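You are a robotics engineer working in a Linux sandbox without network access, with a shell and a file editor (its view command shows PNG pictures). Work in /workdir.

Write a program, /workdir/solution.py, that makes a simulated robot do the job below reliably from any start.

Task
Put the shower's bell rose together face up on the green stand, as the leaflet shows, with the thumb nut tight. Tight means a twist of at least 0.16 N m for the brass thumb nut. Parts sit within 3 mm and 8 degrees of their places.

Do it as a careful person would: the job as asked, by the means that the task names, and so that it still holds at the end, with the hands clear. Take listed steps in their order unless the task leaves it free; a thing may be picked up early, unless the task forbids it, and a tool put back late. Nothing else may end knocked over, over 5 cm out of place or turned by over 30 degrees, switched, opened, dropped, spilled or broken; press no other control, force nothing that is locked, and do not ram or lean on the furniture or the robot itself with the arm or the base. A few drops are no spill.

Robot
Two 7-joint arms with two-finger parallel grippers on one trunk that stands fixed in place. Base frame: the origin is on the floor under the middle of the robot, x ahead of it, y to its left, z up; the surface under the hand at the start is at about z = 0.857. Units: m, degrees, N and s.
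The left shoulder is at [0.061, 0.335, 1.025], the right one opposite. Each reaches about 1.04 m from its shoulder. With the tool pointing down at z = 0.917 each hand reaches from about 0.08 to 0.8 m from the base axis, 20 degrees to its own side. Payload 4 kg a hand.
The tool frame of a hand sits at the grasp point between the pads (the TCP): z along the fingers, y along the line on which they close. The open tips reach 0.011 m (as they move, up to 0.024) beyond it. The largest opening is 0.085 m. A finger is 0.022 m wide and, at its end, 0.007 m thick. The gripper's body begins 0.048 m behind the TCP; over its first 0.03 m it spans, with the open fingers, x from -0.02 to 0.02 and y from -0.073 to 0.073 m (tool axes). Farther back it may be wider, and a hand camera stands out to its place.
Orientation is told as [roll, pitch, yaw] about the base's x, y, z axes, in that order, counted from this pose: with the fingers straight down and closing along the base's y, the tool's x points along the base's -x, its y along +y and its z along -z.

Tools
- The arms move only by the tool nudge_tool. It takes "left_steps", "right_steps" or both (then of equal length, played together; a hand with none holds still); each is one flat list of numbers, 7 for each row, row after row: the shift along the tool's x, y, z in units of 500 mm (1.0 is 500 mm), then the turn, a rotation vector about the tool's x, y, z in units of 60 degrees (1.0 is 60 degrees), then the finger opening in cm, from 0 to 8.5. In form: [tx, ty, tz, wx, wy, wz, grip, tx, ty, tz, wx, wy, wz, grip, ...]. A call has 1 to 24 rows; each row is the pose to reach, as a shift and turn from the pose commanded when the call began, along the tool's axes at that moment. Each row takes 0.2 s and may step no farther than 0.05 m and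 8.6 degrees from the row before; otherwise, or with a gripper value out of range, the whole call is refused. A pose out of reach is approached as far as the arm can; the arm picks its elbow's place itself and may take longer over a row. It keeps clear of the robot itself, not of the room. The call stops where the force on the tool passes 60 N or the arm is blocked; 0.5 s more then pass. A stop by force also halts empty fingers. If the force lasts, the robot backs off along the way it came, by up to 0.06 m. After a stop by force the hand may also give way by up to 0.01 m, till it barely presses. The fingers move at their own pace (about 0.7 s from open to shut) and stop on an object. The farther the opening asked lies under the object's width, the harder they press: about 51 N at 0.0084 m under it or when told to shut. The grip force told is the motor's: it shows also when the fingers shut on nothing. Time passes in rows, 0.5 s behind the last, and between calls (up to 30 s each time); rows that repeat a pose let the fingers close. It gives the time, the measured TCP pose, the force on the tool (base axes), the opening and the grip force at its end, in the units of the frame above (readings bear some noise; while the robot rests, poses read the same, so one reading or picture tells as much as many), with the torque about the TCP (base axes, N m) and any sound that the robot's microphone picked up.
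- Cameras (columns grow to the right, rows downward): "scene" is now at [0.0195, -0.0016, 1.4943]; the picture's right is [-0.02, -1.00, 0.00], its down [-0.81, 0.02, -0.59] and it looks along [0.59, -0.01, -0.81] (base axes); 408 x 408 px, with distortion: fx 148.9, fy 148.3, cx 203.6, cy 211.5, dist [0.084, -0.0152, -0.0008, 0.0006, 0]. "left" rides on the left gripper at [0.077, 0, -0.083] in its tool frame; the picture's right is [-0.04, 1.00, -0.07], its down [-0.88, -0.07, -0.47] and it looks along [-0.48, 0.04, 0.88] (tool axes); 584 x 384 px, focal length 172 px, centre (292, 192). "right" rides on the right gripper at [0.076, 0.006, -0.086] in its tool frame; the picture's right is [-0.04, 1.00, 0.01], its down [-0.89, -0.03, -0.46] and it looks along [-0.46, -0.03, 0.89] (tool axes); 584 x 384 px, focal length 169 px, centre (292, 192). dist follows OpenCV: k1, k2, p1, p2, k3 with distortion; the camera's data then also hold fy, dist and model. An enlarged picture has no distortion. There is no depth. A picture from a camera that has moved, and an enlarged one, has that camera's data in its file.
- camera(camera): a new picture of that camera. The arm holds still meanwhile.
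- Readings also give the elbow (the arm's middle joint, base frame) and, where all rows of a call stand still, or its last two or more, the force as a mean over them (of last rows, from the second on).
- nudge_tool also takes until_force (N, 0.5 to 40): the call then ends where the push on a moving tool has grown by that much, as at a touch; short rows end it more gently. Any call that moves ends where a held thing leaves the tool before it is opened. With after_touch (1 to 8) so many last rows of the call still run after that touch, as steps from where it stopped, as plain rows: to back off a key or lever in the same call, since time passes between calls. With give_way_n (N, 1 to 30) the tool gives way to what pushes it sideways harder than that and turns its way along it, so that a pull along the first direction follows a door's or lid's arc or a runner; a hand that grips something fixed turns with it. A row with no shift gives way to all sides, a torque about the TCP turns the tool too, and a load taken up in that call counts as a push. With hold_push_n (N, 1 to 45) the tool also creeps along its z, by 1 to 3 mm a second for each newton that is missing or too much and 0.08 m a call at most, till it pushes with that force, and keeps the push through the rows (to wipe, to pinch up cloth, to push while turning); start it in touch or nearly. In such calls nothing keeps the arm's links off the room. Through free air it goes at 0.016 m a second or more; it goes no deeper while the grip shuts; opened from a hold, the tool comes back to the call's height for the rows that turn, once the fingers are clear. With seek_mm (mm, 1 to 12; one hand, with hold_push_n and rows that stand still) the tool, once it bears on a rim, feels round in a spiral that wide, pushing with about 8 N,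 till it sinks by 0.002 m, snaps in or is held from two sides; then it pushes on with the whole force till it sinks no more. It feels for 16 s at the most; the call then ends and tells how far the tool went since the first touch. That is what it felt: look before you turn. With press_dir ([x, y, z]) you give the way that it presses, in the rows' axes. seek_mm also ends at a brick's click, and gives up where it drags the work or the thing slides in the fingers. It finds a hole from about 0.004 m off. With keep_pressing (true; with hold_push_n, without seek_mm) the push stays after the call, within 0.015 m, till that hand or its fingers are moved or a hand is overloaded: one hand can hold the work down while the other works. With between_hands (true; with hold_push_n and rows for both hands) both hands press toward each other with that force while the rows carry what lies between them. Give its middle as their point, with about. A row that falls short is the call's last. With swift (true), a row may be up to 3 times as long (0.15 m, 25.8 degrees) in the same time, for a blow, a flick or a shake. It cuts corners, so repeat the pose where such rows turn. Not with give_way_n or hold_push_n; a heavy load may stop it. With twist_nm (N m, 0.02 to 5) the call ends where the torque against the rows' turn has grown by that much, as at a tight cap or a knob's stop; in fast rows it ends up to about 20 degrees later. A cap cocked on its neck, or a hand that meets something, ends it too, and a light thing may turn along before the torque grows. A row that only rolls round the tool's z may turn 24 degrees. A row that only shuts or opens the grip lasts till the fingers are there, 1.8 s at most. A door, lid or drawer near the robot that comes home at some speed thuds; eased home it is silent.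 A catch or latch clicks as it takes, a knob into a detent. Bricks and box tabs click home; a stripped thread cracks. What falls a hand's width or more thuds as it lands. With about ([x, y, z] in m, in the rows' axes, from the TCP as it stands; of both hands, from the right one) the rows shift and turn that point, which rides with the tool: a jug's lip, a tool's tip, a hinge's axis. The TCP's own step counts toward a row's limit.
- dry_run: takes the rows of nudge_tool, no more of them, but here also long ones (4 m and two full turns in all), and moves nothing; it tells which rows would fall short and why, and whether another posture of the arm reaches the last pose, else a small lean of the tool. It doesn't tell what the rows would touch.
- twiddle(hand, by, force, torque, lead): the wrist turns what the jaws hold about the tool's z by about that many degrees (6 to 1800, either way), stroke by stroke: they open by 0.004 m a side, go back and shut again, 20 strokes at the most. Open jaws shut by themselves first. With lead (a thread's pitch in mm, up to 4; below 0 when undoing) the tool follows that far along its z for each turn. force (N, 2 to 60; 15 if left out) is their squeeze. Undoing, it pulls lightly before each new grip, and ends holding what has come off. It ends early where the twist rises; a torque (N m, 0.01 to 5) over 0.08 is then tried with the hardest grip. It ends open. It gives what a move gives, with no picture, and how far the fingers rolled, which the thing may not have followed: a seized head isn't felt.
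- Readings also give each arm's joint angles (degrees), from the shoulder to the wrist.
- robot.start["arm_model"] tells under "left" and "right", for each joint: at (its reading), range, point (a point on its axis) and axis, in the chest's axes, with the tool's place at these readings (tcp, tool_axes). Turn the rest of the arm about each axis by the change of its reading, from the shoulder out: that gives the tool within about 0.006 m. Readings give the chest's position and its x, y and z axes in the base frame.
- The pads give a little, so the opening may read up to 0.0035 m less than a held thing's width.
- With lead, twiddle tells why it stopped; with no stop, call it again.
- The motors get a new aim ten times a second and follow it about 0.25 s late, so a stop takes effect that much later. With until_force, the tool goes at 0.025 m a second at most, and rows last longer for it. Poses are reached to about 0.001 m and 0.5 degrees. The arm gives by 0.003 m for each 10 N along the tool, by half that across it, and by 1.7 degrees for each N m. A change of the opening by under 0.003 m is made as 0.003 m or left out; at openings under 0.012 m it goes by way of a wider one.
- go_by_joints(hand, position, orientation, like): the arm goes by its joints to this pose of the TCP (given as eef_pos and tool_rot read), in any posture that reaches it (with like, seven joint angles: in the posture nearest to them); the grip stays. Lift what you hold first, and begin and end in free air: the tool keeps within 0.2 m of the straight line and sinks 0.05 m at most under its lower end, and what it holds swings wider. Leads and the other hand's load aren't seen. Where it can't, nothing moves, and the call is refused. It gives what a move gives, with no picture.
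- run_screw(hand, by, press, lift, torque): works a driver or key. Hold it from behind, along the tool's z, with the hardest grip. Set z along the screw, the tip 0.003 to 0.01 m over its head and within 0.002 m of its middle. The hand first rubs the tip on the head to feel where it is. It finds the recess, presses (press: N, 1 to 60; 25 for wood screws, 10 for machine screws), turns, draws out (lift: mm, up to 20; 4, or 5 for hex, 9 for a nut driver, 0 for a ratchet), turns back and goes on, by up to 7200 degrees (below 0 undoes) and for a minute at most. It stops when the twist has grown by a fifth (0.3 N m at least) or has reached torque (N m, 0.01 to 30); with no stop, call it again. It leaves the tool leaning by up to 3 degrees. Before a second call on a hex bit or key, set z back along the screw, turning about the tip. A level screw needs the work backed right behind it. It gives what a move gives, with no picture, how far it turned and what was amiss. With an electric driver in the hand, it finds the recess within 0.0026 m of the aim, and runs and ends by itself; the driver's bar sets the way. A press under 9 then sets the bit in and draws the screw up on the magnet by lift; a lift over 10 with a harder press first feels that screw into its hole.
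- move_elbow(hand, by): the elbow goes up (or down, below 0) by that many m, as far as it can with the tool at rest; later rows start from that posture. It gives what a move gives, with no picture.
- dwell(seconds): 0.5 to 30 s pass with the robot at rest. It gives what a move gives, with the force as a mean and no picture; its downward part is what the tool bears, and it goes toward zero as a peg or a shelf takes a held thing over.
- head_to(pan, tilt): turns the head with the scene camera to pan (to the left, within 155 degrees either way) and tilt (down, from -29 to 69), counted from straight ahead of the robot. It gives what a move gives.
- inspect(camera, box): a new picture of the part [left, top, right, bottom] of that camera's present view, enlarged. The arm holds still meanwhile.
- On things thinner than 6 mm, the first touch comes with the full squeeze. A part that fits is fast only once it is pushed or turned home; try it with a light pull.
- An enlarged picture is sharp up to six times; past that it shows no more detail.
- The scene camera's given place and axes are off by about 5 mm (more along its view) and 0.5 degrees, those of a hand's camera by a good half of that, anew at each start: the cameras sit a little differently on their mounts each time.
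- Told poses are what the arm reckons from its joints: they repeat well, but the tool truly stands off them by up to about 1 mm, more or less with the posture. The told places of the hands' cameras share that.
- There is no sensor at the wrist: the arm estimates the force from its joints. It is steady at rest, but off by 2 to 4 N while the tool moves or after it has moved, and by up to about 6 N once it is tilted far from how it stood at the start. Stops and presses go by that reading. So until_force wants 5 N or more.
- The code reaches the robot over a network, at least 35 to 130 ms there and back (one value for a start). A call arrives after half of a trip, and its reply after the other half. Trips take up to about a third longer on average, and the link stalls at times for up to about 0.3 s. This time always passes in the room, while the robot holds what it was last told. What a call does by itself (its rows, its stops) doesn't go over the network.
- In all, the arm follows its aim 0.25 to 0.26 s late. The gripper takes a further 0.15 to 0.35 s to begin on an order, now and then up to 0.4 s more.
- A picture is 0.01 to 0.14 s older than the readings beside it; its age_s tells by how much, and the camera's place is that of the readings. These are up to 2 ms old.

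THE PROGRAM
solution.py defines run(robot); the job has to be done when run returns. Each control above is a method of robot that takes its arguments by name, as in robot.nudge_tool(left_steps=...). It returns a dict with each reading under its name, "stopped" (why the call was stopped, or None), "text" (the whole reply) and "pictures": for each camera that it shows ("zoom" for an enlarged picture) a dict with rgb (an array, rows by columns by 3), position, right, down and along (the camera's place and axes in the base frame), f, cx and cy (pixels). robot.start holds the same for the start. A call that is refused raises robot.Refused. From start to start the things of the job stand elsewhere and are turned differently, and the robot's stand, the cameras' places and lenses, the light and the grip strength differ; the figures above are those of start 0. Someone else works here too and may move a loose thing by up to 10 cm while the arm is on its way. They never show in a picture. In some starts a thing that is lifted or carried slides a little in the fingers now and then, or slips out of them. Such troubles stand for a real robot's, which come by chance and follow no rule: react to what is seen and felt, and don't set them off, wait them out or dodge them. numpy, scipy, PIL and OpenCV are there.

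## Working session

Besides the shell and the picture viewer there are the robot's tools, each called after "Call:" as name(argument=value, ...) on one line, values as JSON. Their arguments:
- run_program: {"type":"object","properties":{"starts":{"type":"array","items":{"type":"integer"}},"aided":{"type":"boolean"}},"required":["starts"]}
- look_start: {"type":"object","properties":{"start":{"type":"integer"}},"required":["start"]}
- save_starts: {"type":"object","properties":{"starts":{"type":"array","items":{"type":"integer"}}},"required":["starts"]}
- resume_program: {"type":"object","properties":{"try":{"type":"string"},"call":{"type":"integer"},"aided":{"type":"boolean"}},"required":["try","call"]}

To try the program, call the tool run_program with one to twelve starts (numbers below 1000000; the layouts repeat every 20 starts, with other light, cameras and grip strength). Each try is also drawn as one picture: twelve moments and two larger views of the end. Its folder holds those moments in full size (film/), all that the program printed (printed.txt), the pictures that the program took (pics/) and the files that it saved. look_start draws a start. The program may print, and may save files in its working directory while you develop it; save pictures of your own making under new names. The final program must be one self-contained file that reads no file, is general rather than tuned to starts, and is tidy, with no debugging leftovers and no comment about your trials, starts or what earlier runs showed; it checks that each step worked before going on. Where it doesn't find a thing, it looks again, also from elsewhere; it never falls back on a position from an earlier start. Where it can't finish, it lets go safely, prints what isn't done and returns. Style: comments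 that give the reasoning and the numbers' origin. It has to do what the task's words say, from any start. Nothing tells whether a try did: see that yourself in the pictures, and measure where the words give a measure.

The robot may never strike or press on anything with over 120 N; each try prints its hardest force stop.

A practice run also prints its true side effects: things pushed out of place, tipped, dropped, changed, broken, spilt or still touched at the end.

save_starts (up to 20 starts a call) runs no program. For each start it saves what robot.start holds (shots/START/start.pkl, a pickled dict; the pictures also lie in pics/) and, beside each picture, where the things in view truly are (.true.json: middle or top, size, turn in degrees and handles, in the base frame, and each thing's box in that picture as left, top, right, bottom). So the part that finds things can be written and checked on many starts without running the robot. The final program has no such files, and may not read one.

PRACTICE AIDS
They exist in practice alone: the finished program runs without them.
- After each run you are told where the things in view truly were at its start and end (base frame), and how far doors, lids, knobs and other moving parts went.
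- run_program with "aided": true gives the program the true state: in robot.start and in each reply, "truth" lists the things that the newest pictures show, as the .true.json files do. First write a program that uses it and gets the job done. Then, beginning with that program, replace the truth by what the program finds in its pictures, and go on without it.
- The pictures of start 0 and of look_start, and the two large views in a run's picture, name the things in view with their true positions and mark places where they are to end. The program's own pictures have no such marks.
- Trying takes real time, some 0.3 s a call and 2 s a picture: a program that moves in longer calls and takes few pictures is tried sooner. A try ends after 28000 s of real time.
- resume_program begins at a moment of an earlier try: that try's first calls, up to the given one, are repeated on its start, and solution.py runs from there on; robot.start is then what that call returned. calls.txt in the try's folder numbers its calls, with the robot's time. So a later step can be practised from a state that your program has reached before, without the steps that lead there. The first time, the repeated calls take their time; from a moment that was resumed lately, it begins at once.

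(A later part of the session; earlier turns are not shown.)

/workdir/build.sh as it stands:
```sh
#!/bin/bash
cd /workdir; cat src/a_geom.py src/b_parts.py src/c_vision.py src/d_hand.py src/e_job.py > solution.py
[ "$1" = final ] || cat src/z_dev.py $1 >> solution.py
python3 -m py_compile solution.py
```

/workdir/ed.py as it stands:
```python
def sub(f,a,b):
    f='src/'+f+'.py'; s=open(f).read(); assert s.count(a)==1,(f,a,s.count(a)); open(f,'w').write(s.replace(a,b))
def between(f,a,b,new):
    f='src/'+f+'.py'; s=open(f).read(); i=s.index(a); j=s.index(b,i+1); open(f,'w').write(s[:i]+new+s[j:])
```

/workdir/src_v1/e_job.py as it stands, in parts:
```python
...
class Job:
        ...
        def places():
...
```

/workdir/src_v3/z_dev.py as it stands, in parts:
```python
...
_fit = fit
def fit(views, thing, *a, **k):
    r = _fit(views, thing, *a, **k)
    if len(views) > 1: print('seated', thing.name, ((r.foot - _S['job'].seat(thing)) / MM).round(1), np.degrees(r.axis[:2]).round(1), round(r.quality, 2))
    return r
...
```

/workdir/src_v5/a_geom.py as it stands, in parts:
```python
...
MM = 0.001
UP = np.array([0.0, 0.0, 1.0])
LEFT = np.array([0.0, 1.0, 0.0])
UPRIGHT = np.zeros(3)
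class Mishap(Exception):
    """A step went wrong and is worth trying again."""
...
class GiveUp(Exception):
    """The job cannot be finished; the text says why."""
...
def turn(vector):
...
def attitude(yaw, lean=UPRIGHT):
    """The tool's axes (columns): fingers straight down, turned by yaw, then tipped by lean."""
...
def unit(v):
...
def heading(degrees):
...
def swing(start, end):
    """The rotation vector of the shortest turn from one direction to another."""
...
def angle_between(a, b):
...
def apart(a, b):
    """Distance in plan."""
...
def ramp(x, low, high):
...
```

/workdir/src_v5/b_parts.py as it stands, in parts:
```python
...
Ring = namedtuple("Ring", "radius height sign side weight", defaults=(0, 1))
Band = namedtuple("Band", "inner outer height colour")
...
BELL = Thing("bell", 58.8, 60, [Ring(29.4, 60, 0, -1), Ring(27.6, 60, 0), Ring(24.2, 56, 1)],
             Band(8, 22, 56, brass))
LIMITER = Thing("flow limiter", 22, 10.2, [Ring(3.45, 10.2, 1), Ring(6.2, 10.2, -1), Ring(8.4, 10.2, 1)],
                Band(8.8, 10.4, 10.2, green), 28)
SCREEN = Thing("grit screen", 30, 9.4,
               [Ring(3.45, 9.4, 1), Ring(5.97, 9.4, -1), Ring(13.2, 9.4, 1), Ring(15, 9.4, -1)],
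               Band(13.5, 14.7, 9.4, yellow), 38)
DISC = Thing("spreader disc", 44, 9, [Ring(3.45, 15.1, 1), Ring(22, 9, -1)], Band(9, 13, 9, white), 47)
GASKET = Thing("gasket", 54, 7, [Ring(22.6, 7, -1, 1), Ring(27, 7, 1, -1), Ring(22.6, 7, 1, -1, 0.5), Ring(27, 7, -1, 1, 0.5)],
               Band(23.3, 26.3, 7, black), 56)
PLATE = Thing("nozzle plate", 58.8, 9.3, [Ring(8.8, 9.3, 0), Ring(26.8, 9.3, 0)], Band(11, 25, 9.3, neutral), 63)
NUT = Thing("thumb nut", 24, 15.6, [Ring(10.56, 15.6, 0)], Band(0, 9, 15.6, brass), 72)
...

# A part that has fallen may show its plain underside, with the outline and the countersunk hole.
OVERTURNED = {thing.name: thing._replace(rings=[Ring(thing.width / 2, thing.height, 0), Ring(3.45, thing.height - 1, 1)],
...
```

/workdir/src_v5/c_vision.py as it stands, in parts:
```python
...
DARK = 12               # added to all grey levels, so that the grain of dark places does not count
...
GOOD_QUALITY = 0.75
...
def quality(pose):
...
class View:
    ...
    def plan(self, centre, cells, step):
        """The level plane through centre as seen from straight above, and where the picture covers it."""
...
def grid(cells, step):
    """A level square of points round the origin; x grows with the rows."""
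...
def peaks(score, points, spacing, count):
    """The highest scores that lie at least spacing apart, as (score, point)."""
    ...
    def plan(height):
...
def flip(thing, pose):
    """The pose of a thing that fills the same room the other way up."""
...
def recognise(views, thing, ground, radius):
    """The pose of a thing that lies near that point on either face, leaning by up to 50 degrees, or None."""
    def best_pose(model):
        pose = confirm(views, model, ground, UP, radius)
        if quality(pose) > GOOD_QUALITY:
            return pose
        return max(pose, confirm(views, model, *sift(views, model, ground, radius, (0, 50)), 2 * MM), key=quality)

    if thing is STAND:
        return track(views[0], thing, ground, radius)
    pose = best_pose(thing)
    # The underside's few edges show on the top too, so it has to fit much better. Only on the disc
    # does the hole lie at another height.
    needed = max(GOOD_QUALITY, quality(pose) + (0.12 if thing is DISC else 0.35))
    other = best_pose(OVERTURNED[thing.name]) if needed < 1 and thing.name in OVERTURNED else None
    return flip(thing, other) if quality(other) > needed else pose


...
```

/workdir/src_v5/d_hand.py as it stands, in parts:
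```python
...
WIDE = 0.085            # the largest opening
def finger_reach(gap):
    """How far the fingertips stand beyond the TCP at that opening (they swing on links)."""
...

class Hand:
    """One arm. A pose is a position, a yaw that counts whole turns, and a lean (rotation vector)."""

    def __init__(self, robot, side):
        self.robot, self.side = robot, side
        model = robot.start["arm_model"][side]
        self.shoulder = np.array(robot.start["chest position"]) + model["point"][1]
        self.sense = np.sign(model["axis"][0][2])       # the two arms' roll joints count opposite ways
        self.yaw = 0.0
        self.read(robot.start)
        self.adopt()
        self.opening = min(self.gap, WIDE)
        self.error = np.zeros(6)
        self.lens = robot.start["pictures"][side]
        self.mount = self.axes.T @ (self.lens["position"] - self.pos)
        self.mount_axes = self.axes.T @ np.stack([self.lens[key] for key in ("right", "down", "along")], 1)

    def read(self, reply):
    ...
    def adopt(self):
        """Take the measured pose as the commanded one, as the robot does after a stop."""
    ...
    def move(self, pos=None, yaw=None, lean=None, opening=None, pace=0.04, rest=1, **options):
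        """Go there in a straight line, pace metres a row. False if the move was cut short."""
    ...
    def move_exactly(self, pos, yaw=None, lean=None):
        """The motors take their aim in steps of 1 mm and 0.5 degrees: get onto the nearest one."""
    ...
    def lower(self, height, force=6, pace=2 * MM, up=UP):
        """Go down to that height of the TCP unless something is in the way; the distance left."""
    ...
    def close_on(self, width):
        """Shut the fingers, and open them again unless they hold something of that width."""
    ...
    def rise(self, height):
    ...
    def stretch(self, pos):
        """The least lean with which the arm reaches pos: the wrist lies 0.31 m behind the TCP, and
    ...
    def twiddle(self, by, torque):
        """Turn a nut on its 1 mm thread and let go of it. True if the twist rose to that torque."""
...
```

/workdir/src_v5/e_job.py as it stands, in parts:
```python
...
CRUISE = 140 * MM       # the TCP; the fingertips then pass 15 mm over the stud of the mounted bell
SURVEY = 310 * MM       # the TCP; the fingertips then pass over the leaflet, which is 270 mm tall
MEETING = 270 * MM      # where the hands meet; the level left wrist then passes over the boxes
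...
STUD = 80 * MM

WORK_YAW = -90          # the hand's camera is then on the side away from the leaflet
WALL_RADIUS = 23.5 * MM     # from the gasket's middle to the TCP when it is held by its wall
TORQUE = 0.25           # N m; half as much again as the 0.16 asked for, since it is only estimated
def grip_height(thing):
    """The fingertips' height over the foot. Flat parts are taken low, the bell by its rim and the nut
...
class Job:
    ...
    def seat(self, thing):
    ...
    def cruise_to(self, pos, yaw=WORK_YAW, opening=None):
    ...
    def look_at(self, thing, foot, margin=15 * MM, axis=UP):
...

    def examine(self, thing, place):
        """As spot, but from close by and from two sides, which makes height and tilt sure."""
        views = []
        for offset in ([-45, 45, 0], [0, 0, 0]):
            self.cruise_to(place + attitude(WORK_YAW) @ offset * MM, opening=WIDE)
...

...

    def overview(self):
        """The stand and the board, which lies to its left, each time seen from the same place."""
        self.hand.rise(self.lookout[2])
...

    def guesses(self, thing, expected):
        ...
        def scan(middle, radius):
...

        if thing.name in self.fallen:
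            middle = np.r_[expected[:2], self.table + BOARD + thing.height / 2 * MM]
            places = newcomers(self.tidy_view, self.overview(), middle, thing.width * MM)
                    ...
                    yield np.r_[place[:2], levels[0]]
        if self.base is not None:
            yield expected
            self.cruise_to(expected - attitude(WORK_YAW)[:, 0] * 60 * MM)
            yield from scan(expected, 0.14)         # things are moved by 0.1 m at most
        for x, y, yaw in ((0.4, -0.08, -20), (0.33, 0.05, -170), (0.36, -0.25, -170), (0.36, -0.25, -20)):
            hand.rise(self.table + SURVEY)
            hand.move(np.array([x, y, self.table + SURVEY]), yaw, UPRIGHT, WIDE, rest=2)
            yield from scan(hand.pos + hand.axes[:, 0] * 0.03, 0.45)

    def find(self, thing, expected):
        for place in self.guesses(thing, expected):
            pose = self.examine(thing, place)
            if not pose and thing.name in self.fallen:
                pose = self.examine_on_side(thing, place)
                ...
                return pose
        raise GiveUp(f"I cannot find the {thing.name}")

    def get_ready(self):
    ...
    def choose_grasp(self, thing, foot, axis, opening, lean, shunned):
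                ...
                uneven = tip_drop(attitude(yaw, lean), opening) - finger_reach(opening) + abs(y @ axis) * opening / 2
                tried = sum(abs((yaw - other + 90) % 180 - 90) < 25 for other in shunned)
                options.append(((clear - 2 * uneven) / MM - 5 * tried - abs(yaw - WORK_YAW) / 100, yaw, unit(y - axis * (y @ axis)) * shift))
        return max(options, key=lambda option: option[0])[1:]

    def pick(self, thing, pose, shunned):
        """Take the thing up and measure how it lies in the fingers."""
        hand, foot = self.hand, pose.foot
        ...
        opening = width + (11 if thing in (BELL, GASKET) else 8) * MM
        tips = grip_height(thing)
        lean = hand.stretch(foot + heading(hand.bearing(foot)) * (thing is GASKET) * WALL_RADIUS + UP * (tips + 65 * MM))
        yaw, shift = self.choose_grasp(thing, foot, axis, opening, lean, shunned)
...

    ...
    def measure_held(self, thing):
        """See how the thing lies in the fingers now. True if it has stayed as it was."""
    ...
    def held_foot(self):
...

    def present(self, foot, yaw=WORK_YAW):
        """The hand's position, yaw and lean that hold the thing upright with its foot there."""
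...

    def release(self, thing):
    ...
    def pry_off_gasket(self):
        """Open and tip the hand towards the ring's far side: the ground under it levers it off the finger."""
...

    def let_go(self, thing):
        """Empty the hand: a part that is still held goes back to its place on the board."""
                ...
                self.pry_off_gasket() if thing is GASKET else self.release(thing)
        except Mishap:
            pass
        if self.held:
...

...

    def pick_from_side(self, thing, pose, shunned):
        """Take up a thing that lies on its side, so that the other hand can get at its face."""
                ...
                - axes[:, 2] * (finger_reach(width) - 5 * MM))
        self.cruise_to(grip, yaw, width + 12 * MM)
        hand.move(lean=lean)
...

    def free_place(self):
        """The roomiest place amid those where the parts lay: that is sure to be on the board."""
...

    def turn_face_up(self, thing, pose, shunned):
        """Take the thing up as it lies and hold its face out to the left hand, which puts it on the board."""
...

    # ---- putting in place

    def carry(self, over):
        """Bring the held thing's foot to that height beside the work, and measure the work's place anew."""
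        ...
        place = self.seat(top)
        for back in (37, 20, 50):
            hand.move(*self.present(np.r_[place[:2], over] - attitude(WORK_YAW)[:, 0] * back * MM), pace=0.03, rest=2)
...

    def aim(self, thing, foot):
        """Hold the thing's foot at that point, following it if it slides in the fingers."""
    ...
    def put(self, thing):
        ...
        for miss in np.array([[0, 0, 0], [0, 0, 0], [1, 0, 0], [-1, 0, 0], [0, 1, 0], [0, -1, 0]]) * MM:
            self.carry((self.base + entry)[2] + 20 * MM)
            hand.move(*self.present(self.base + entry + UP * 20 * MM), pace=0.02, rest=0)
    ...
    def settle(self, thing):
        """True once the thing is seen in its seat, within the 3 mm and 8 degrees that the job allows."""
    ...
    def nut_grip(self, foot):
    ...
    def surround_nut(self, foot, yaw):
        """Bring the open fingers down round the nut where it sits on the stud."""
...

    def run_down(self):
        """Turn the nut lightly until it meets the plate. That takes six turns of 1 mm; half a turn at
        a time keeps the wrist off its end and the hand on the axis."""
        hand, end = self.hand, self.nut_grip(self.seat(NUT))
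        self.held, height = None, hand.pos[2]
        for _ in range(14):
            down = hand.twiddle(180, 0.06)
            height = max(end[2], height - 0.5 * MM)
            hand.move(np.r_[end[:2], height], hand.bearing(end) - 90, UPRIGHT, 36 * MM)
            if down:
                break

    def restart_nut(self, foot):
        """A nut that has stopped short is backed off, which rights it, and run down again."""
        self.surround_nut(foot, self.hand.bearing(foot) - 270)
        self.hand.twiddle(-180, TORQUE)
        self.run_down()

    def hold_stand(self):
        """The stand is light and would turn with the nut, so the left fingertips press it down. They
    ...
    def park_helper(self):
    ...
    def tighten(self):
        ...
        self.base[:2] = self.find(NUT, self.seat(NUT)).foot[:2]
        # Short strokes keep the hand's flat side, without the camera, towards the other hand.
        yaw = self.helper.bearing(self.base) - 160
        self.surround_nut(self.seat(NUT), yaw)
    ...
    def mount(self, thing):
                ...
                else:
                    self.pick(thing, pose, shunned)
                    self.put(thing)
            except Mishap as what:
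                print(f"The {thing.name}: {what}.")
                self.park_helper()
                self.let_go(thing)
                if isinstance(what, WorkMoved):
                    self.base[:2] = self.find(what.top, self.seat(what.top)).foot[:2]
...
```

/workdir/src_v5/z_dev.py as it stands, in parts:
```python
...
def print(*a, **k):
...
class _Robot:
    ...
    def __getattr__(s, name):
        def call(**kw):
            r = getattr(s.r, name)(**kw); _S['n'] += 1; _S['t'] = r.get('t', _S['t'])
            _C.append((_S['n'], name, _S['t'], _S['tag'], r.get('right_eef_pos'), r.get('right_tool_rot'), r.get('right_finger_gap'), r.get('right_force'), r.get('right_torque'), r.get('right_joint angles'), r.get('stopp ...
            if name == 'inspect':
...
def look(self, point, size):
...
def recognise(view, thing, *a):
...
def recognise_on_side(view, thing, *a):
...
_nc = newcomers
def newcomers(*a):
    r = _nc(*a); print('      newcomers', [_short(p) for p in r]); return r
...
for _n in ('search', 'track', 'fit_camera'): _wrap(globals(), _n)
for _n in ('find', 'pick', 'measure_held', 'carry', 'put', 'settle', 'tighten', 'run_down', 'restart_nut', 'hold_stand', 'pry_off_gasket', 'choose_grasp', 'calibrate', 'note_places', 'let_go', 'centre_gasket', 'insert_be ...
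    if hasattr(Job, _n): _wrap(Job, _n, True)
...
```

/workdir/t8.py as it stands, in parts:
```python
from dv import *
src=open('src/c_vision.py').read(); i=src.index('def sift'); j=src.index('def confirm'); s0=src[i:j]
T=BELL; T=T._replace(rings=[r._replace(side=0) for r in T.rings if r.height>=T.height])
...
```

```bash
cd /workdir; cat > e14.py <<'EOF'
from ed import *
between('b_parts','# A part that has fallen may show','\n\0' ,'') if False else None
s=open('src/b_parts.py').read()
s=s[:s.index('# A part that has fallen may show')]+'''# A part that has fallen may show its underside: the outline, the countersunk hole and, on the nut, a collar.
OVERTURNED = {thing.name: thing._replace(rings=[Ring(thing.width / 2, thing.height, 0), Ring(3.45, thing.height - 1, 1)],
                                         band=Band(5.5, thing.width / 2 - 2, thing.height, colour))
              for thing, colour in ((LIMITER, green), (SCREEN, yellow), (DISC, white), (PLATE, chrome))}
OVERTURNED[NUT.name] = NUT._replace(rings=[Ring(4.3, 15.6, 1), Ring(7.5, 15.6, 0), Ring(11.9, 10.6, 0)],
                                    band=Band(5, 7, 15.6, brass))
'''
open('src/b_parts.py','w').write(s)

between('c_vision','def newcomers(','def fit(views','''def newcomers(before, after, thing, ground):
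    """The places within 0.3 m where the later of two like views shows something new that may be the thing."""
    step, cells, middle = 1.5 * MM, 200, ground + UP * thing.height / 2 * MM
    (old, seen), (new, seen_again) = before.plan(middle, cells, step), after.plan(middle, cells, step)
    rays = (middle + grid(cells, step) - after.pos) @ after.tool_axes
    seen &= seen_again & (rays[..., 0] > -0.62 * rays[..., 2])      # the open fingers begin at -0.69

    def contrast(ratio):        # less the grain (under 2 mm) and soft shadows (over 12 mm)
        fine, coarse = (cv2.GaussianBlur(np.log(ratio), (0, 0), blur * MM / step) for blur in (2, 12))
        return np.linalg.norm(fine - coarse, axis=2)

    fresh = ramp(np.minimum(contrast(new + DARK), contrast((new + DARK) / (old + DARK))), 0.1, 0.3) * seen
    colour = (chrome if thing is BELL else thing.band.colour)(*(new + DARK).transpose(2, 0, 1))
    score = cv2.GaussianBlur(fresh * (0.3 + 0.7 * colour), (0, 0), thing.width * MM / step / 3)
    return [place for value, place in peaks(score, ground + grid(cells, step), (thing.width / 2 + 20) * MM, 8) if value > 0.1]


''')
sub('c_vision','''    # The underside's few edges show on the top too, so it has to fit much better. Only on the disc
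    # does the hole lie at another height.
    needed = max(GOOD_QUALITY, quality(pose) + (0.12 if thing is DISC else 0.35))''','''    # Except on disc and nut, the underside's few edges show on the top too, so it has to fit much better.
    needed = max(0.7, quality(pose) + (0.12 if thing in (DISC, NUT) else 0.35))''')

sub('d_hand','''                self.adopt()
                if "left the tool" in reply["text"]:
                    raise Mishap("it slipped out of the fingers")
                return False
''','''                self.adopt()
                if "left the tool" not in reply["text"]:
                    return False
                if self.opening == 0:
                    raise Mishap("it slipped out of the fingers")
                return self.move(goal[:3], goal[3], goal[4:], None, pace, rest, **options)
''')
sub('d_hand','''class Hand:''','''def overhang(yaw):
    """How far the upright hand stands out to the right of its TCP: its body, its knuckles or its camera."""
    x, y = attitude(yaw)[1, :2]
    return max(38, 73 * abs(y), -95 * x) * MM


class Hand:''')

sub('e_job','''WORK_YAW = -90 ''','''LEAFLET = 80 * MM       # it stands at least so far to the right of the stand's axis
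WORK_YAW = -90 ''')
between('e_job','    def examine(self','    def overview','''    def view_from(self, place, offset, yaw=WORK_YAW):
        """Cruise to that offset (mm, in the tool's axes) from the place, as far as the leaflet allows."""
        pos = place + attitude(yaw)[:, :2] @ offset * MM
        if self.base is not None:
            pos[1] = max(pos[1], self.base[1] - LEAFLET + overhang(yaw))
        self.cruise_to(pos, yaw, WIDE)

    def examine(self, thing, place):
        """As spot, but from close by and from two sides, which makes height and tilt sure."""
        views = []
        for offset in ([-42, -45], [0, 0]):
            self.view_from(place, offset)
            views.append(self.look_at(thing, place))
        return recognise(views, thing, place, 15 * MM)

    def examine_all_round(self, thing, place):
        """A thing that lies on its side shows its face only to a slanting view from the right quarter."""
        views, radius = [], (thing.width / 2 + 5) * MM
        for yaw in self.hand.bearing(place) - np.arange(40, 330, 56):
            self.view_from(place, [50, 0], yaw)
            views.append(self.hand.look(place + UP * thing.width / 2 * MM, (thing.width + thing.height + 30) * MM))
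        return max(recognise(views, thing, place, radius), recognise_on_side(views, thing, place, radius), key=quality)

''')
between('e_job','''        if thing.name in self.fallen:
            middle''','        for x, y, yaw in ((0.4','''        if self.base is not None:
            yield expected
            if thing.name in self.fallen:
                for place in newcomers(self.tidy_view, self.overview(), thing, np.r_[expected[:2], levels[0]]):
                    if place[1] > self.base[1] - LEAFLET:
                        yield place
                yield self.homes[thing.name][0]     # there it would not look new
            self.view_from(expected, [-60, 0])
            yield from scan(expected, 0.14)         # things are moved by 0.1 m at most
''')
between('e_job','''            if not pose and thing.name in self.fallen:''','        raise GiveUp(f"I cannot find','''            if thing.name in self.fallen and quality(pose) < GOOD_QUALITY:
                pose = self.examine_all_round(thing, np.r_[pose.foot[:2], place[2]] if pose else place)
            if pose:
                return pose
''')
sub('e_job','''                tried = sum(abs((yaw - other + 90) % 180 - 90) < 25 for other in shunned)
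                options.append(((clear - 2 * uneven) / MM - 5 * tried - abs(yaw - WORK_YAW) / 100, yaw, unit(y - axis * (y @ axis)) * shift))
''','''                tried = sum(abs((yaw - other + 90) % 180 - 90) < 25 for other in shunned)
                near_leaflet = max(0, self.base[1] - LEAFLET + overhang(yaw) - (foot + y * shift)[1])
                merit = (clear - 2 * uneven - near_leaflet / 3) / MM - 5 * tried - abs(yaw - WORK_YAW) / 100
                options.append((merit, yaw, unit(y - axis * (y @ axis)) * shift))
''')
sub('e_job','''    def pick(self, thing, pose, shunned):
        """Take the thing up and measure how it lies in the fingers."""''','''    def pick(self, thing, pose, tips, shunned):
        """Take the thing up, with the fingertips that high over its foot, and measure how it lies in them."""''')
sub('e_job','''        tips = grip_height(thing)
        lean = hand.stretch(foot +''','''        lean = hand.stretch(foot +''')
sub('e_job','self.pick(thing, pose, shunned)\n                    self.put','self.pick(thing, pose, grip_height(thing), shunned)\n                    self.put')
sub('e_job','''    def present(self, foot''','''    def held_askew(self):
        """Setting such a thing upright would lean the arm into its surroundings."""
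        return angle_between(self.held.axis, -UP) > 30

    def present(self, foot''')
between('e_job','    def let_go(','        except Mishap:\n            pass','''    def put_back(self, thing):
        """Put the held part on the board: in its own place or, if it is askew, where it has room to settle."""
        hand, (home, yaw) = self.hand, self.homes[thing.name]
        pos, _, lean = self.present(home + UP * 25 * MM, yaw)
        lowest = pos[2] - 25 * MM
        if self.held_askew():
            home, lean = self.free_place(), UPRIGHT
            lowest = home[2] + finger_reach(hand.gap) + 2 * MM
            middle = attitude(yaw) @ (self.held.foot + self.held.axis * thing.height / 2 * MM)
            pos = np.r_[(home - middle)[:2], self.table + CRUISE]
        if apart(self.held_foot(), home) > 20 * MM:
            hand.move(hand.aim[:3] + UP * max(0, self.base[2] + STUD + 20 * MM - self.held_foot()[2]), pace=0.01)
            halfway = np.r_[(hand.aim[:2] + home[:2]) / 2, min(hand.aim[2], self.table + SURVEY)]
            hand.move(halfway, lean=hand.stretch(halfway), pace=0.03, rest=0)
        hand.move(pos, yaw, lean, pace=0.02)
        hand.lower(lowest)
        self.places[thing.name] = home
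        self.pry_off_gasket() if thing is GASKET else self.release(thing)

    def let_go(self, thing):
        """Empty the hand after a mishap, or note where the part has left it."""
        hand = self.hand
        try:
            if self.held and hand.move(opening=0, rest=3) and hand.gap > 2 * MM:
                self.put_back(thing)
''')
between('e_job','    def pick_from_side(','        self.cruise_to(grip, yaw, width + 12','''    def pick_from_side(self, thing, pose, covered, shunned):
        """Take up a thing that lies on its side; the pads cover so much of its height, counted from its foot."""
        hand, width, bearing = self.hand, thing.width * MM, self.hand.bearing(pose.foot)
        direction, slope = np.degrees([np.arctan2(pose.axis[1], pose.axis[0]), np.arcsin(pose.axis[2])])
        # Best is the camera on the foot's side. Over the face it has to lean out of the other hand's way.
        options = [(bearing - (bearing - direction + half) % 360, tilt) for half, tilt in ((0, -12), (180, 15))]
        yaw, tilt = min(options, key=lambda option: 9 * (abs(option[0] - bearing + 180) > 155)
                        + sum(abs(option[0] - other) < 25 for other in shunned))
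        lean = np.cross(heading(direction), UP) * np.radians(max(0, slope + tilt))
        # The pads are 22 mm wide and end 5 mm under its middle.
        grip = (pose.foot + pose.axis * covered - turn(lean) @ heading(direction) * 11 * MM
                - attitude(yaw, lean)[:, 2] * (finger_reach(width) - 5 * MM))
''')
between('e_job','    def turn_face_up(','    # ---- putting in place','''    def hand_over(self, thing, tips):
        """The left hand takes the thing from its face, with the fingertips that high over its foot.
        The right fingers close along x, so the left ones close from above and below."""
        hand, helper, width = self.hand, self.helper, thing.width * MM
        axis = hand.axes @ self.held.axis
        grip = self.held_foot() + axis * (tips + finger_reach(width))
        self.way_back = [helper.aim.copy()]
        helper.move(grip + axis * 0.1, 180, swing(-UP, -axis), width + 14 * MM, pace=0.03)
        self.way_back.append(helper.aim.copy())
        if not helper.move_exactly(grip + axis * 25 * MM, 180, swing(-UP, -axis)):
            raise Mishap("the left hand cannot reach it")
        helper.lower(grip @ axis, pace=MM, up=axis)
        helper.close_on(width)
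        hand.move(opening=width + 14 * MM, rest=3)
        if hand.gap < width + 7 * MM:
            hand.move(opening=0, rest=2)
            helper.move(opening=width + 14 * MM, rest=3)
            raise Mishap("the fingers of the two hands have caught each other")
        self.held = None
        hand.move(hand.aim[:3] - LEFT * 0.08, pace=0.01, rest=0)
        hand.move([0.4, -0.33, self.table + SURVEY], lean=UPRIGHT)

    def turn_face_up(self, thing, pose, shunned):
        """Take the thing up as it lies and hold its face out to the left hand, which puts it on the board."""
        hand, helper, width, height = self.hand, self.helper, thing.width * MM, thing.height * MM
        # Round a narrow thing the two hands' fingers cannot pass each other, so they share its rim.
        # The nut's rim begins 3.5 mm higher than the others'.
        narrow = thing.width < 35
        covered = (height + (thing is NUT) * 3.5 * MM) / 2 - 0.8 * MM if narrow else height + 4 * MM
        overturned = pose.axis[2] < -0.7
        if overturned:
            self.pick(OVERTURNED[thing.name], flip(thing, pose), max(height - covered, 1.5 * MM), shunned)
        else:
            self.pick_from_side(thing, pose, covered, shunned)
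        hand.move(np.r_[hand.aim[:2], self.table + CRUISE + 0.05], pace=0.015, rest=0)
        hand.rise(self.table + MEETING)
        hand.move([0.42, 0, self.table + MEETING], -270 if self.held.axis[0] < -0.7 else -90, UPRIGHT, rest=2)
        if overturned:      # higher, so that the level wrist, 0.1 m thick, passes over the leaflet
            self.measure_held(OVERTURNED[thing.name])
            self.held = flip(thing, self.held)
            hand.move(hand.aim[:3] + UP * 0.09, lean=swing(-UP, LEFT), rest=2)
        right_tips = (UP * finger_reach(width) - self.held.foot) @ self.held.axis + abs(self.held.axis[0]) * 11 * MM
        tips = right_tips + 1.6 * MM if narrow else grip_height(thing) + 2 * MM
        self.hand_over(thing, tips)

        place = self.places[thing.name] = self.free_place()
        grip = place + UP * (tips + finger_reach(width))
        helper.move(np.r_[place[:2], self.table + SURVEY], lean=UPRIGHT, pace=0.02)
        self.way_back[-1] = helper.aim.copy()
        helper.move(grip + UP * 30 * MM, lean=UPRIGHT, pace=0.02)
        helper.lower(grip[2] - 8 * MM)
        helper.move(opening=width + 10 * MM, rest=3)
        self.park_helper()

''')
sub('e_job','for back in (37, 20, 50):','for back in (37, 20, 45):')
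sub('e_job','''            self.carry((self.base + entry)[2] + 20 * MM)''','''            if self.held_askew():
                raise Mishap("it lies askew in the fingers")
            self.carry((self.base + entry)[2] + 20 * MM)''')
between('e_job','    def run_down(','    def hold_stand','''    def run_down(self):
        """Turn the nut lightly until it meets the plate, which takes six turns of 1 mm."""
        hand, end = self.hand, self.nut_grip(self.seat(NUT))
        self.held, height = None, hand.pos[2]
        for _ in range(15):
            down = hand.twiddle(hand.aim[3] - STROKE[1], 0.06)
            height = max(end[2], height - 0.5 * MM)
            hand.move(np.r_[end[:2], height], STROKE[0], UPRIGHT, 36 * MM)
            if down:
                break

    def restart_nut(self, foot):
        """A nut that has stopped short is backed off, which rights it, and run down again."""
        self.surround_nut(foot, STROKE[1])
        self.hand.twiddle(STROKE[1] - STROKE[0], TORQUE)
        self.hand.move(yaw=STROKE[0], opening=36 * MM)
        self.run_down()

''')
sub('e_job','''WALL_RADIUS =''','''STROKE = -35, -215      # the half turn of yaw in which the camera never points at the leaflet
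WALL_RADIUS =''')
sub('e_job','''        # Short strokes keep the hand's flat side, without the camera, towards the other hand.
        yaw = self.helper.bearing(self.base) - 160''','''        # Short strokes keep the hand's knuckles away from the other hand.
        yaw = self.helper.bearing(self.base) + 10''')
s=open('src/z_dev.py').read().replace("'examine_on_side'","'examine_all_round', 'hand_over', 'put_back'").replace("r.get('fingers rolled')))","r.get('fingers rolled'), r.get('left_finger_gap')))")
open('src/z_dev.py','w').write(s)
EOF
PYTHONPATH=. python3 e14.py; grep -n 'fallen' src/e_job.py
```

```text
39:        self.fallen = set()     # the names of the parts that have slipped out of the fingers
115:            if thing.name in self.fallen:
130:            if thing.name in self.fallen and quality(pose) < GOOD_QUALITY:
316:            self.fallen.add(thing.name)
321:    # ---- righting a part that has fallen
```

```bash
cd /workdir; cat > e15.py <<'EOF'
from ed import *
sub('e_job','''        self.fallen = set()     # the names of the parts that have slipped out of the fingers
''','''        self.disturbed = False  # after a mishap, parts may lie anywhere and on any side
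''')
sub('e_job','''            if thing.name in self.fallen:
                for place''','''            if self.disturbed:
                for place''')
sub('e_job','''                yield self.homes[thing.name][0]     # there it would not look new
''','''                if thing.name in self.homes:        # there it would not look new
                    yield self.homes[thing.name][0]
''')
sub('e_job','if thing.name in self.fallen and quality(pose)','if self.disturbed and thing not in self.stack and quality(pose)')
sub('e_job','''        raise GiveUp(f"I cannot find the {thing.name}")
''','''        if self.disturbed or self.base is None:
            raise GiveUp(f"I cannot find the {thing.name}")
        self.disturbed = True
        return self.find(thing, expected)
''')
sub('e_job','''            self.fallen.add(thing.name)
''','')
sub('e_job','''                print(f"The {thing.name}: {what}.")
                self.park_helper()
                self.let_go''','''                print(f"The {thing.name}: {what}.")
                self.disturbed = True
                self.park_helper()
                self.let_go''')
EOF
PYTHONPATH=. python3 e15.py
cat > src/x_mess.py <<'EOF'

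# ---- practice only: lay parts down overturned or on edge, then right them (no assembly)
def _on_edge(self, thing, pose, rng):
    hand, helper, w = self.hand, self.helper, thing.width * MM
    split = (thing.height + 3.5 * (thing is NUT)) / 2
    self.pick(thing, pose, (split + 1) * MM, [])
    hand.rise(self.table + 0.25); hand.move([0.42, 0.1, self.table + 0.25], -180, UPRIGHT); self.measure_held(thing); hand.move(lean=swing(-UP, LEFT), rest=2)
    grip = self.held_foot() + LEFT * (11 - split + 1) * MM + UP * (finger_reach(w) - 5 * MM)
    self.way_back = [helper.aim.copy()]
    helper.move(grip + LEFT * 0.05, 270, UPRIGHT, w + 14 * MM); helper.move_exactly(grip + LEFT * 0.02); helper.lower(grip[1], pace=MM, up=LEFT)
    helper.close_on(w); hand.move(opening=w + 10 * MM, rest=3); self.held = None
    hand.move(hand.aim[:3] - LEFT * 0.06); hand.move(hand.aim[:3] - LEFT * 0.15 + UP * 0.06, -90, lean=UPRIGHT); hand.move([0.4, -0.33, self.table + SURVEY])
    place = self.places[thing.name] = self.free_place()
    helper.move(np.r_[place[:2], helper.aim[2]], helper.bearing(place) + rng.uniform(30, 330)); self.way_back.append(helper.aim.copy())
    helper.move(place + UP * 0.06); helper.lower(place[2] + 0.02); helper.move(opening=w + 8 * MM, rest=3); self.park_helper()
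def _flip(self, thing, pose, rng):
    hand, helper, w = self.hand, self.helper, thing.width * MM
    split = (thing.height + 3.5 * (thing is NUT)) / 2
    self.pick(thing, pose, (split + 1) * MM, [])
    hand.rise(self.table + MEETING); hand.move([0.42, 0, self.table + MEETING], -90, UPRIGHT, rest=2); self.measure_held(thing); self.held = flip(thing, self.held)
    hand.move(hand.aim[:3] + UP * 0.09, lean=swing(-UP, LEFT), rest=2)
    tips = (thing.height - split + 1) * MM
    self.hand_over(thing, tips)
    place = self.places[thing.name] = self.free_place(); grip = place + UP * (tips + finger_reach(w))
    helper.move(np.r_[place[:2], self.table + SURVEY], lean=UPRIGHT, pace=0.02); self.way_back[-1] = helper.aim.copy()
    helper.move(grip + UP * 30 * MM, lean=UPRIGHT, pace=0.02); helper.lower(grip[2] - 8 * MM); helper.move(opening=w + 10 * MM, rest=3); self.park_helper()
_mount = Job.mount
class _Ok(Exception): pass
def _put(self, thing):
    if self.held_askew(): raise Mishap('askew')
    self.put_back(thing); raise _Ok
def _m(self, thing):
    rng = _S.setdefault('rng', np.random.default_rng(int(self.hand.lens['f'] * 1000)))
    if thing is BELL: self.holder = self.find(BELL, self.places[BELL.name]).foot; return _mount(self, thing)
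    Job.put = _put
    for how in {LIMITER.name: [(_on_edge, _flip)[rng.integers(2)]], SCREEN.name: [(_on_edge, _flip)[rng.integers(2)]], NUT.name: [_on_edge, _flip]}.get(thing.name, []):
        pose = self.find(thing, self.places[thing.name])
        try: how(self, thing, pose, rng); print('MESS', how.__name__, thing.name)
        except Mishap as e: print('MESS failed', e); self.park_helper(); self.let_go(thing)
        self.disturbed = True; self.places[thing.name] = self.places[thing.name] + heading(rng.uniform(0, 360)) * rng.uniform(0, 0.06)
        try: _mount(self, thing)
        except _Ok: print('The', thing.name, how.__name__, 'OK')
        except GiveUp as e: print('The', thing.name, how.__name__, 'FAILED', e)
Job.mount = _m
def _t(self): raise GiveUp('end')
Job.tighten = _t
EOF
./build.sh src/x_mess.py
```

```text
(no output)
```

Call:
run_program(starts=[61,63,65,66], aided=true)

```text
start 61: the program ran to its end; ended at 1677 s after 807 calls; force stops 0; side effects: none; picture: runs/039_start61/film.png
truly, at the start (base frame, m): green holding stand middle [0.351, -0.135, 0.881], turned -10.0 degrees; chrome bell middle [0.369, 0.007, 0.911], turned -112.0 degrees; green flow limiter middle [0.291, 0.008, 0.876], turned -58.0 degrees; yellow grit screen middle [0.262, 0.118, 0.876], turned -128.0 degrees; white spreader disc middle [0.277, 0.171, 0.879], turned -169.0 degrees; black rubber gasket middle [0.344, 0.2, 0.875], turned -174.0 degrees; grey nozzle plate middle [0.338, 0.089, 0.876], turned 51.0 degrees; brass thumb nut middle [0.262, 0.074, 0.879], turned -16.0 degrees; mini shower gel bottle flip top middle [0.511, -0.161, 0.94], turned to -0.0 degrees (shut 0.0, open 150.0); mini shower gel bottle flip top middle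 [0.514, -0.21, 0.94], turned to -0.0 degrees (shut 0.0, open 150.0); mini shower gel bottle flip top middle [0.521, -0.259, 0.94], turned to -0.0 degrees (shut 0.0, open 150.0); mini shower gel bottle middle [0.512, -0.161, 0.9], turned -84.0 degrees; mini shower gel bottle middle [0.515, -0.21, 0.9], turned -84.0 degrees; comb middle [0.488, 0.17, 0.868], turned 100.0 degrees; mini shower gel bottle middle [0.522, -0.259, 0.9], turned -84.0 degrees; empty bulb box middle [0.554, 0.302, 0.943], turned -93.0 degrees
truly, at the end (base frame, m): green holding stand middle [0.351, -0.135, 0.881], turned -10.0 degrees; chrome bell middle [0.351, -0.136, 0.926], turned -133.0 degrees; green flow limiter middle [0.287, 0.009, 0.876], turned 44.0 degrees; yellow grit screen middle [0.262, 0.118, 0.876], turned -87.0 degrees; white spreader disc middle [0.277, 0.171, 0.879], turned -169.0 degrees; black rubber gasket middle [0.344, 0.2, 0.875], turned -174.0 degrees; grey nozzle plate middle [0.338, 0.089, 0.876], turned 51.0 degrees; brass thumb nut middle [0.262, 0.074, 0.879], turned 74.0 degrees; blue parts board middle [0.317, 0.09, 0.871], turned -82.0 degrees; nail brush middle [0.492, 0.01, 0.88], turned 91.0 degrees; comb middle [0.488, 0.17, 0.868], turned 100.0 degrees; empty bulb box middle [0.554, 0.302, 0.943], turned -93.0 degrees; teal guest towel middle [0.436, 0.737, 1.298], its own corners [[0.479, 0.601, 1.178], [0.438, 0.853, 1.186], [0.41, 0.868, 1.179], [0.43, 0.612, 1.188]], 14% lying open; mini shower gel bottle flip top middle [0.511, -0.161, 0.94], turned to -0.0 degrees (shut 0.0, open 150.0); empty soap pack middle [0.533, -0.084, 0.887], turned -64.0 degrees; mini shower gel bottle middle [0.512, -0.161, 0.9], turned -84.0 degrees
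truly, parts that move: mini shower gel bottle flip top turns from 0 (shut) to 150 (open) degrees: -0 at the start, -0 to -0 on the way, -0 at the end; mini shower gel bottle flip top turns from 0 (shut) to 150 (open) degrees: -0 at the start, -0 to -0 on the way, -0 at the end; mini shower gel bottle flip top turns from 0 (shut) to 150 (open) degrees: -0 at the start, -0 to -0 on the way, -0 at the end; left top bench drawer slides from 0 (shut) to 400 (open) mm: 0 at the start, 0 to 0 on the way, 0 at the end; mini shower gel bottle flip top turns from 0 (shut) to 150 (open) degrees: -0 at the start, -0 to -0 on the way, -0 at the end
 327.5 #186 The flow limiter _on_edge OK
 597.2 #304 The grit screen: the fingers did not close on it.
 859.5 #421 The grit screen _flip OK
1261.0 #609 The thumb nut _on_edge OK
1562.9 #747 The thumb nut: the fingers did not close on it.
1674.8 #806 The thumb nut _flip OK
1674.8 #806 Stopped: end. Not done: mounting the flow limiter, mounting the grit screen, mounting the spreader disc, mounting the gasket, mounting the nozzle pl

start 63: the program ran to its end; ended at 885 s after 491 calls; force stops 0; side effects: none; picture: runs/039_start63/film.png
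truly, at the start (base frame, m): green holding stand middle [0.472, -0.181, 0.867], turned 179.0 degrees; chrome bell middle [0.441, -0.022, 0.897], turned -80.0 degrees; green flow limiter middle [0.353, -0.02, 0.862], turned -84.0 degrees; yellow grit screen middle [0.364, 0.094, 0.862], turned 107.0 degrees; white spreader disc middle [0.358, 0.152, 0.865], turned 37.0 degrees; black rubber gasket middle [0.443, 0.059, 0.861], turned -39.0 degrees; grey nozzle plate middle [0.434, 0.136, 0.862], turned -137.0 degrees; brass thumb nut middle [0.358, 0.019, 0.865], turned -25.0 degrees; mini shower gel bottle flip top middle [0.564, -0.214, 0.926], turned to -0.0 degrees (shut 0.0, open 150.0); mini shower gel bottle flip top middle [0.562, -0.263, 0.926], turned to -0.0 degrees (shut 0.0, open 150.0); mini shower gel bottle flip top middle [0.563, -0.313, 0.926], turned to -0.0 degrees (shut 0.0, open 150.0); mini shower gel bottle middle [0.565, -0.214, 0.886], turned -90.0 degrees; mini shower gel bottle middle [0.563, -0.263, 0.886], turned -90.0 degrees; mini shower gel bottle middle [0.564, -0.313, 0.886], turned -90.0 degrees; empty soap pack middle [0.595, -0.141, 0.873], turned -70.0 degrees; blue parts board middle [0.397, 0.066, 0.857], turned -87.0 degrees
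truly, at the end (base frame, m): green holding stand middle [0.472, -0.181, 0.867], turned 179.0 degrees; chrome bell middle [0.472, -0.181, 0.911], turned -65.0 degrees; green flow limiter middle [0.354, -0.022, 0.862], turned -35.0 degrees; yellow grit screen middle [0.343, 0.061, 0.862], turned 106.0 degrees; white spreader disc middle [0.359, 0.15, 0.865], turned 38.0 degrees; black rubber gasket middle [0.444, 0.057, 0.861], turned -39.0 degrees; grey nozzle plate middle [0.435, 0.135, 0.862], turned -137.0 degrees; brass thumb nut middle [0.359, 0.018, 0.865], turned 48.0 degrees; blue parts board middle [0.398, 0.065, 0.857], turned -87.0 degrees; nail brush middle [0.564, -0.042, 0.866], turned 85.0 degrees; comb middle [0.579, 0.117, 0.854], turned 94.0 degrees; mini shower gel bottle flip top middle [0.564, -0.214, 0.926], turned to -0.0 degrees (shut 0.0, open 150.0); empty soap pack middle [0.595, -0.141, 0.873], turned -70.0 degrees; mini shower gel bottle middle [0.565, -0.214, 0.886], turned -90.0 degrees; mini shower gel bottle flip top middle [0.562, -0.263, 0.926], turned to -0.0 degrees (shut 0.0, open 150.0); teal guest towel middle [0.591, 0.687, 1.283], its own corners [[0.619, 0.546, 1.164], [0.607, 0.802, 1.172], [0.58, 0.819, 1.164], [0.572, 0.563, 1.174]], 14% lying open
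truly, parts that move: mini shower gel bottle flip top turns from 0 (shut) to 150 (open) degrees: -0 at the start, -0 to -0 on the way, -0 at the end; mini shower gel bottle flip top turns from 0 (shut) to 150 (open) degrees: -0 at the start, -0 to -0 on the way, -0 at the end; mini shower gel bottle flip top turns from 0 (shut) to 150 (open) degrees: -0 at the start, -0 to -0 on the way, -0 at the end; left top bench drawer slides from 0 (shut) to 400 (open) mm: 0 at the start, 0 to 0 on the way, 0 at the end; mini shower gel bottle flip top turns from 0 (shut) to 150 (open) degrees: -0 at the start, -0 to -0 on the way, -0 at the end
 433.3 #258 The flow limiter _on_edge OK
 481.9 #291 The grit screen _on_edge OK
 702.8 #397 The thumb nut _on_edge OK
 882.9 #490 The thumb nut _flip OK
 882.9 #490 Stopped: end. Not done: mounting the flow limiter, mounting the grit screen, mounting the spreader disc, mounting the gasket, mounting the nozzle pl

start 65: the program ran to its end; ended at 1853 s after 917 calls; force stops 2, the hardest at 60 N; side effects: none; picture: runs/039_start65/film.png
truly, at the start (base frame, m): green holding stand middle [0.357, -0.354, 0.885], turned 83.0 degrees; chrome bell middle [0.351, -0.212, 0.915], turned -70.0 degrees; green flow limiter middle [0.265, -0.225, 0.88], turned -46.0 degrees; yellow grit screen middle [0.271, -0.067, 0.879], turned -128.0 degrees; white spreader disc middle [0.284, -0.006, 0.882], turned 170.0 degrees; black rubber gasket middle [0.345, -0.042, 0.878], turned 180.0 degrees; grey nozzle plate middle [0.327, -0.116, 0.879], turned 10.0 degrees; brass thumb nut middle [0.269, -0.165, 0.883], turned 59.0 degrees; blue parts board middle [0.318, -0.119, 0.875], turned -94.0 degrees; mini shower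 gel bottle flip top middle [0.473, -0.377, 0.943], turned to -0.0 degrees (shut 0.0, open 150.0); mini shower gel bottle flip top middle [0.468, -0.426, 0.943], turned to -0.0 degrees (shut 0.0, open 150.0); comb middle [0.508, -0.047, 0.872], turned 90.0 degrees; mini shower gel bottle flip top middle [0.466, -0.476, 0.943], turned to -0.0 degrees (shut 0.0, open 150.0); mini shower gel bottle middle [0.474, -0.377, 0.903], turned -94.0 degrees; nail brush middle [0.521, -0.2, 0.884], turned 63.0 degrees; mini shower gel bottle middle [0.468, -0.426, 0.903], turned -94.0 degrees
truly, at the end (base frame, m): green holding stand middle [0.357, -0.354, 0.885], turned 83.0 degrees; chrome bell middle [0.357, -0.354, 0.929], turned -98.0 degrees; green flow limiter middle [0.268, -0.251, 0.88], turned 4.0 degrees; yellow grit screen middle [0.271, -0.066, 0.879], turned -125.0 degrees; white spreader disc middle [0.284, -0.006, 0.882], turned 170.0 degrees; black rubber gasket middle [0.345, -0.042, 0.878], turned 180.0 degrees; grey nozzle plate middle [0.327, -0.117, 0.879], turned 10.0 degrees; brass thumb nut middle [0.248, -0.205, 0.887], turned -32.0 degrees; blue parts board middle [0.318, -0.119, 0.875], turned -94.0 degrees; mini shower gel bottle flip top middle [0.473, -0.377, 0.943], turned to -0.0 degrees (shut 0.0, open 150.0); mini shower gel bottle middle [0.474, -0.377, 0.903], turned -94.0 degrees; mini shower gel bottle flip top middle [0.468, -0.426, 0.943], turned to -0.0 degrees (shut 0.0, open 150.0); nail brush middle [0.521, -0.2, 0.884], turned 63.0 degrees; empty soap pack middle [0.508, -0.306, 0.89], turned -74.0 degrees; mini shower gel bottle middle [0.468, -0.426, 0.903], turned -94.0 degrees; mini shower gel bottle flip top middle [0.466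, -0.476, 0.943], turned to -0.0 degrees (shut 0.0, open 150.0)
truly, parts that move: mini shower gel bottle flip top turns from 0 (shut) to 150 (open) degrees: -0 at the start, -0 to -0 on the way, -0 at the end; mini shower gel bottle flip top turns from 0 (shut) to 150 (open) degrees: -0 at the start, -0 to -0 on the way, -0 at the end; mini shower gel bottle flip top turns from 0 (shut) to 150 (open) degrees: -0 at the start, -0 to -0 on the way, -0 at the end; mini shower gel bottle flip top turns from 0 (shut) to 150 (open) degrees: -0 at the start, -0 to -0 on the way, -0 at the end; left top bench drawer slides from 0 (shut) to 400 (open) mm: 0 at the start, 0 to 0 on the way, 0 at the end
1420.4 #708 The thumb nut: the fingers did not close on it.
1481.0 #739 The thumb nut: something is in the fingers' way.
1763.3 #869 The thumb nut: askew.
1805.3 #892 The thumb nut: askew.
1849.9 #915 The thumb nut: the fingers did not close on it.
1851.8 #916 The thumb nut _flip FAILED the thumb nut is not in its place after eight tries
1851.8 #916 Stopped: end. Not done: mounting the flow limiter, mounting the grit screen, mounting the spreader disc, mounting the gasket, mounting the nozzle pl

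start 66: the program ran to its end; ended at 1079 s after 610 calls; force stops 0; side effects: none; picture: runs/039_start66/film.png
truly, at the start (base frame, m): green holding stand middle [0.402, -0.298, 0.882], turned -63.0 degrees; chrome bell middle [0.375, -0.109, 0.912], turned 7.0 degrees; green flow limiter middle [0.292, -0.092, 0.877], turned -128.0 degrees; yellow grit screen middle [0.3, 0.002, 0.876], turned -166.0 degrees; white spreader disc middle [0.298, 0.063, 0.879], turned 95.0 degrees; black rubber gasket middle [0.364, -0.021, 0.875], turned -54.0 degrees; grey nozzle plate middle [0.393, 0.061, 0.876], turned -96.0 degrees; brass thumb nut middle [0.29, -0.041, 0.879], turned 23.0 degrees; mini shower gel bottle flip top middle [0.5, -0.335, 0.94], turned to -0.0 degrees (shut 0.0, open 150.0); mini shower gel bottle flip top middle [0.498, -0.384, 0.94], turned to -0.0 degrees (shut 0.0, open 150.0); mini shower gel bottle flip top middle [0.5, -0.434, 0.94], turned to -0.0 degrees (shut 0.0, open 150.0); mini shower gel bottle middle [0.501, -0.335, 0.9], turned -90.0 degrees; mini shower gel bottle middle [0.499, -0.384, 0.9], turned -90.0 degrees; blue parts board middle [0.336, -0.018, 0.872], turned -91.0 degrees; mini shower gel bottle middle [0.501, -0.434, 0.9], turned -90.0 degrees; empty soap pack middle [0.53, -0.262, 0.887], turned -70.0 degrees
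truly, at the end (base frame, m): green holding stand middle [0.402, -0.298, 0.882], turned -63.0 degrees; chrome bell middle [0.402, -0.298, 0.926], turned -5.0 degrees; green flow limiter middle [0.291, -0.097, 0.877], turned -99.0 degrees; yellow grit screen middle [0.304, 0.003, 0.876], turned -168.0 degrees; white spreader disc middle [0.298, 0.063, 0.879], turned 95.0 degrees; black rubber gasket middle [0.364, -0.021, 0.875], turned -54.0 degrees; grey nozzle plate middle [0.393, 0.061, 0.876], turned -96.0 degrees; brass thumb nut middle [0.291, -0.04, 0.879], turned 134.0 degrees; blue parts board middle [0.336, -0.018, 0.872], turned -91.0 degrees; teal guest towel middle [0.521, 0.565, 1.298], its own corners [[0.549, 0.425, 1.178], [0.536, 0.681, 1.186], [0.509, 0.698, 1.179], [0.503, 0.442, 1.188]], 14% lying open; comb middle [0.511, -0.029, 0.869], turned 122.0 degrees; nail brush middle [0.499, -0.164, 0.881], turned 85.0 degrees; empty bulb box middle [0.593, 0.12, 0.944], turned -99.0 degrees; empty soap pack middle [0.53, -0.262, 0.887], turned -70.0 degrees; mini shower gel bottle flip top middle [0.5, -0.335, 0.94], turned to -0.0 degrees (shut 0.0, open 150.0); mini shower gel bottle middle [0.501, -0.335, 0.9], turned -90.0 degrees
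truly, parts that move: mini shower gel bottle flip top turns from 0 (shut) to 150 (open) degrees: -0 at the start, -0 to -0 on the way, -0 at the end; mini shower gel bottle flip top turns from 0 (shut) to 150 (open) degrees: -0 at the start, -0 to -0 on the way, -0 at the end; mini shower gel bottle flip top turns from 0 (shut) to 150 (open) degrees: -0 at the start, -0 to -0 on the way, -0 at the end; mini shower gel bottle flip top turns from 0 (shut) to 150 (open) degrees: -0 at the start, -0 to -0 on the way, -0 at the end; left top bench drawer slides from 0 (shut) to 400 (open) mm: 0 at the start, 0 to 0 on the way, 0 at the end
way.
1021.6 #569 The thumb nut: something is in the fingers' way.
1039.9 #582 The thumb nut: something is in the fingers' way.
1056.8 #595 The thumb nut: something is in the fingers' way.
1076.0 #608 The thumb nut: something is in the fingers' way.
1077.5 #609 The thumb nut _flip FAILED the thumb nut is not in its place after eight tries
1077.5 #609 Stopped: end. Not done: mounting the flow limiter, mounting the grit screen, mounting the spreader disc, mounting the gasket, mounting the nozzle pl
```

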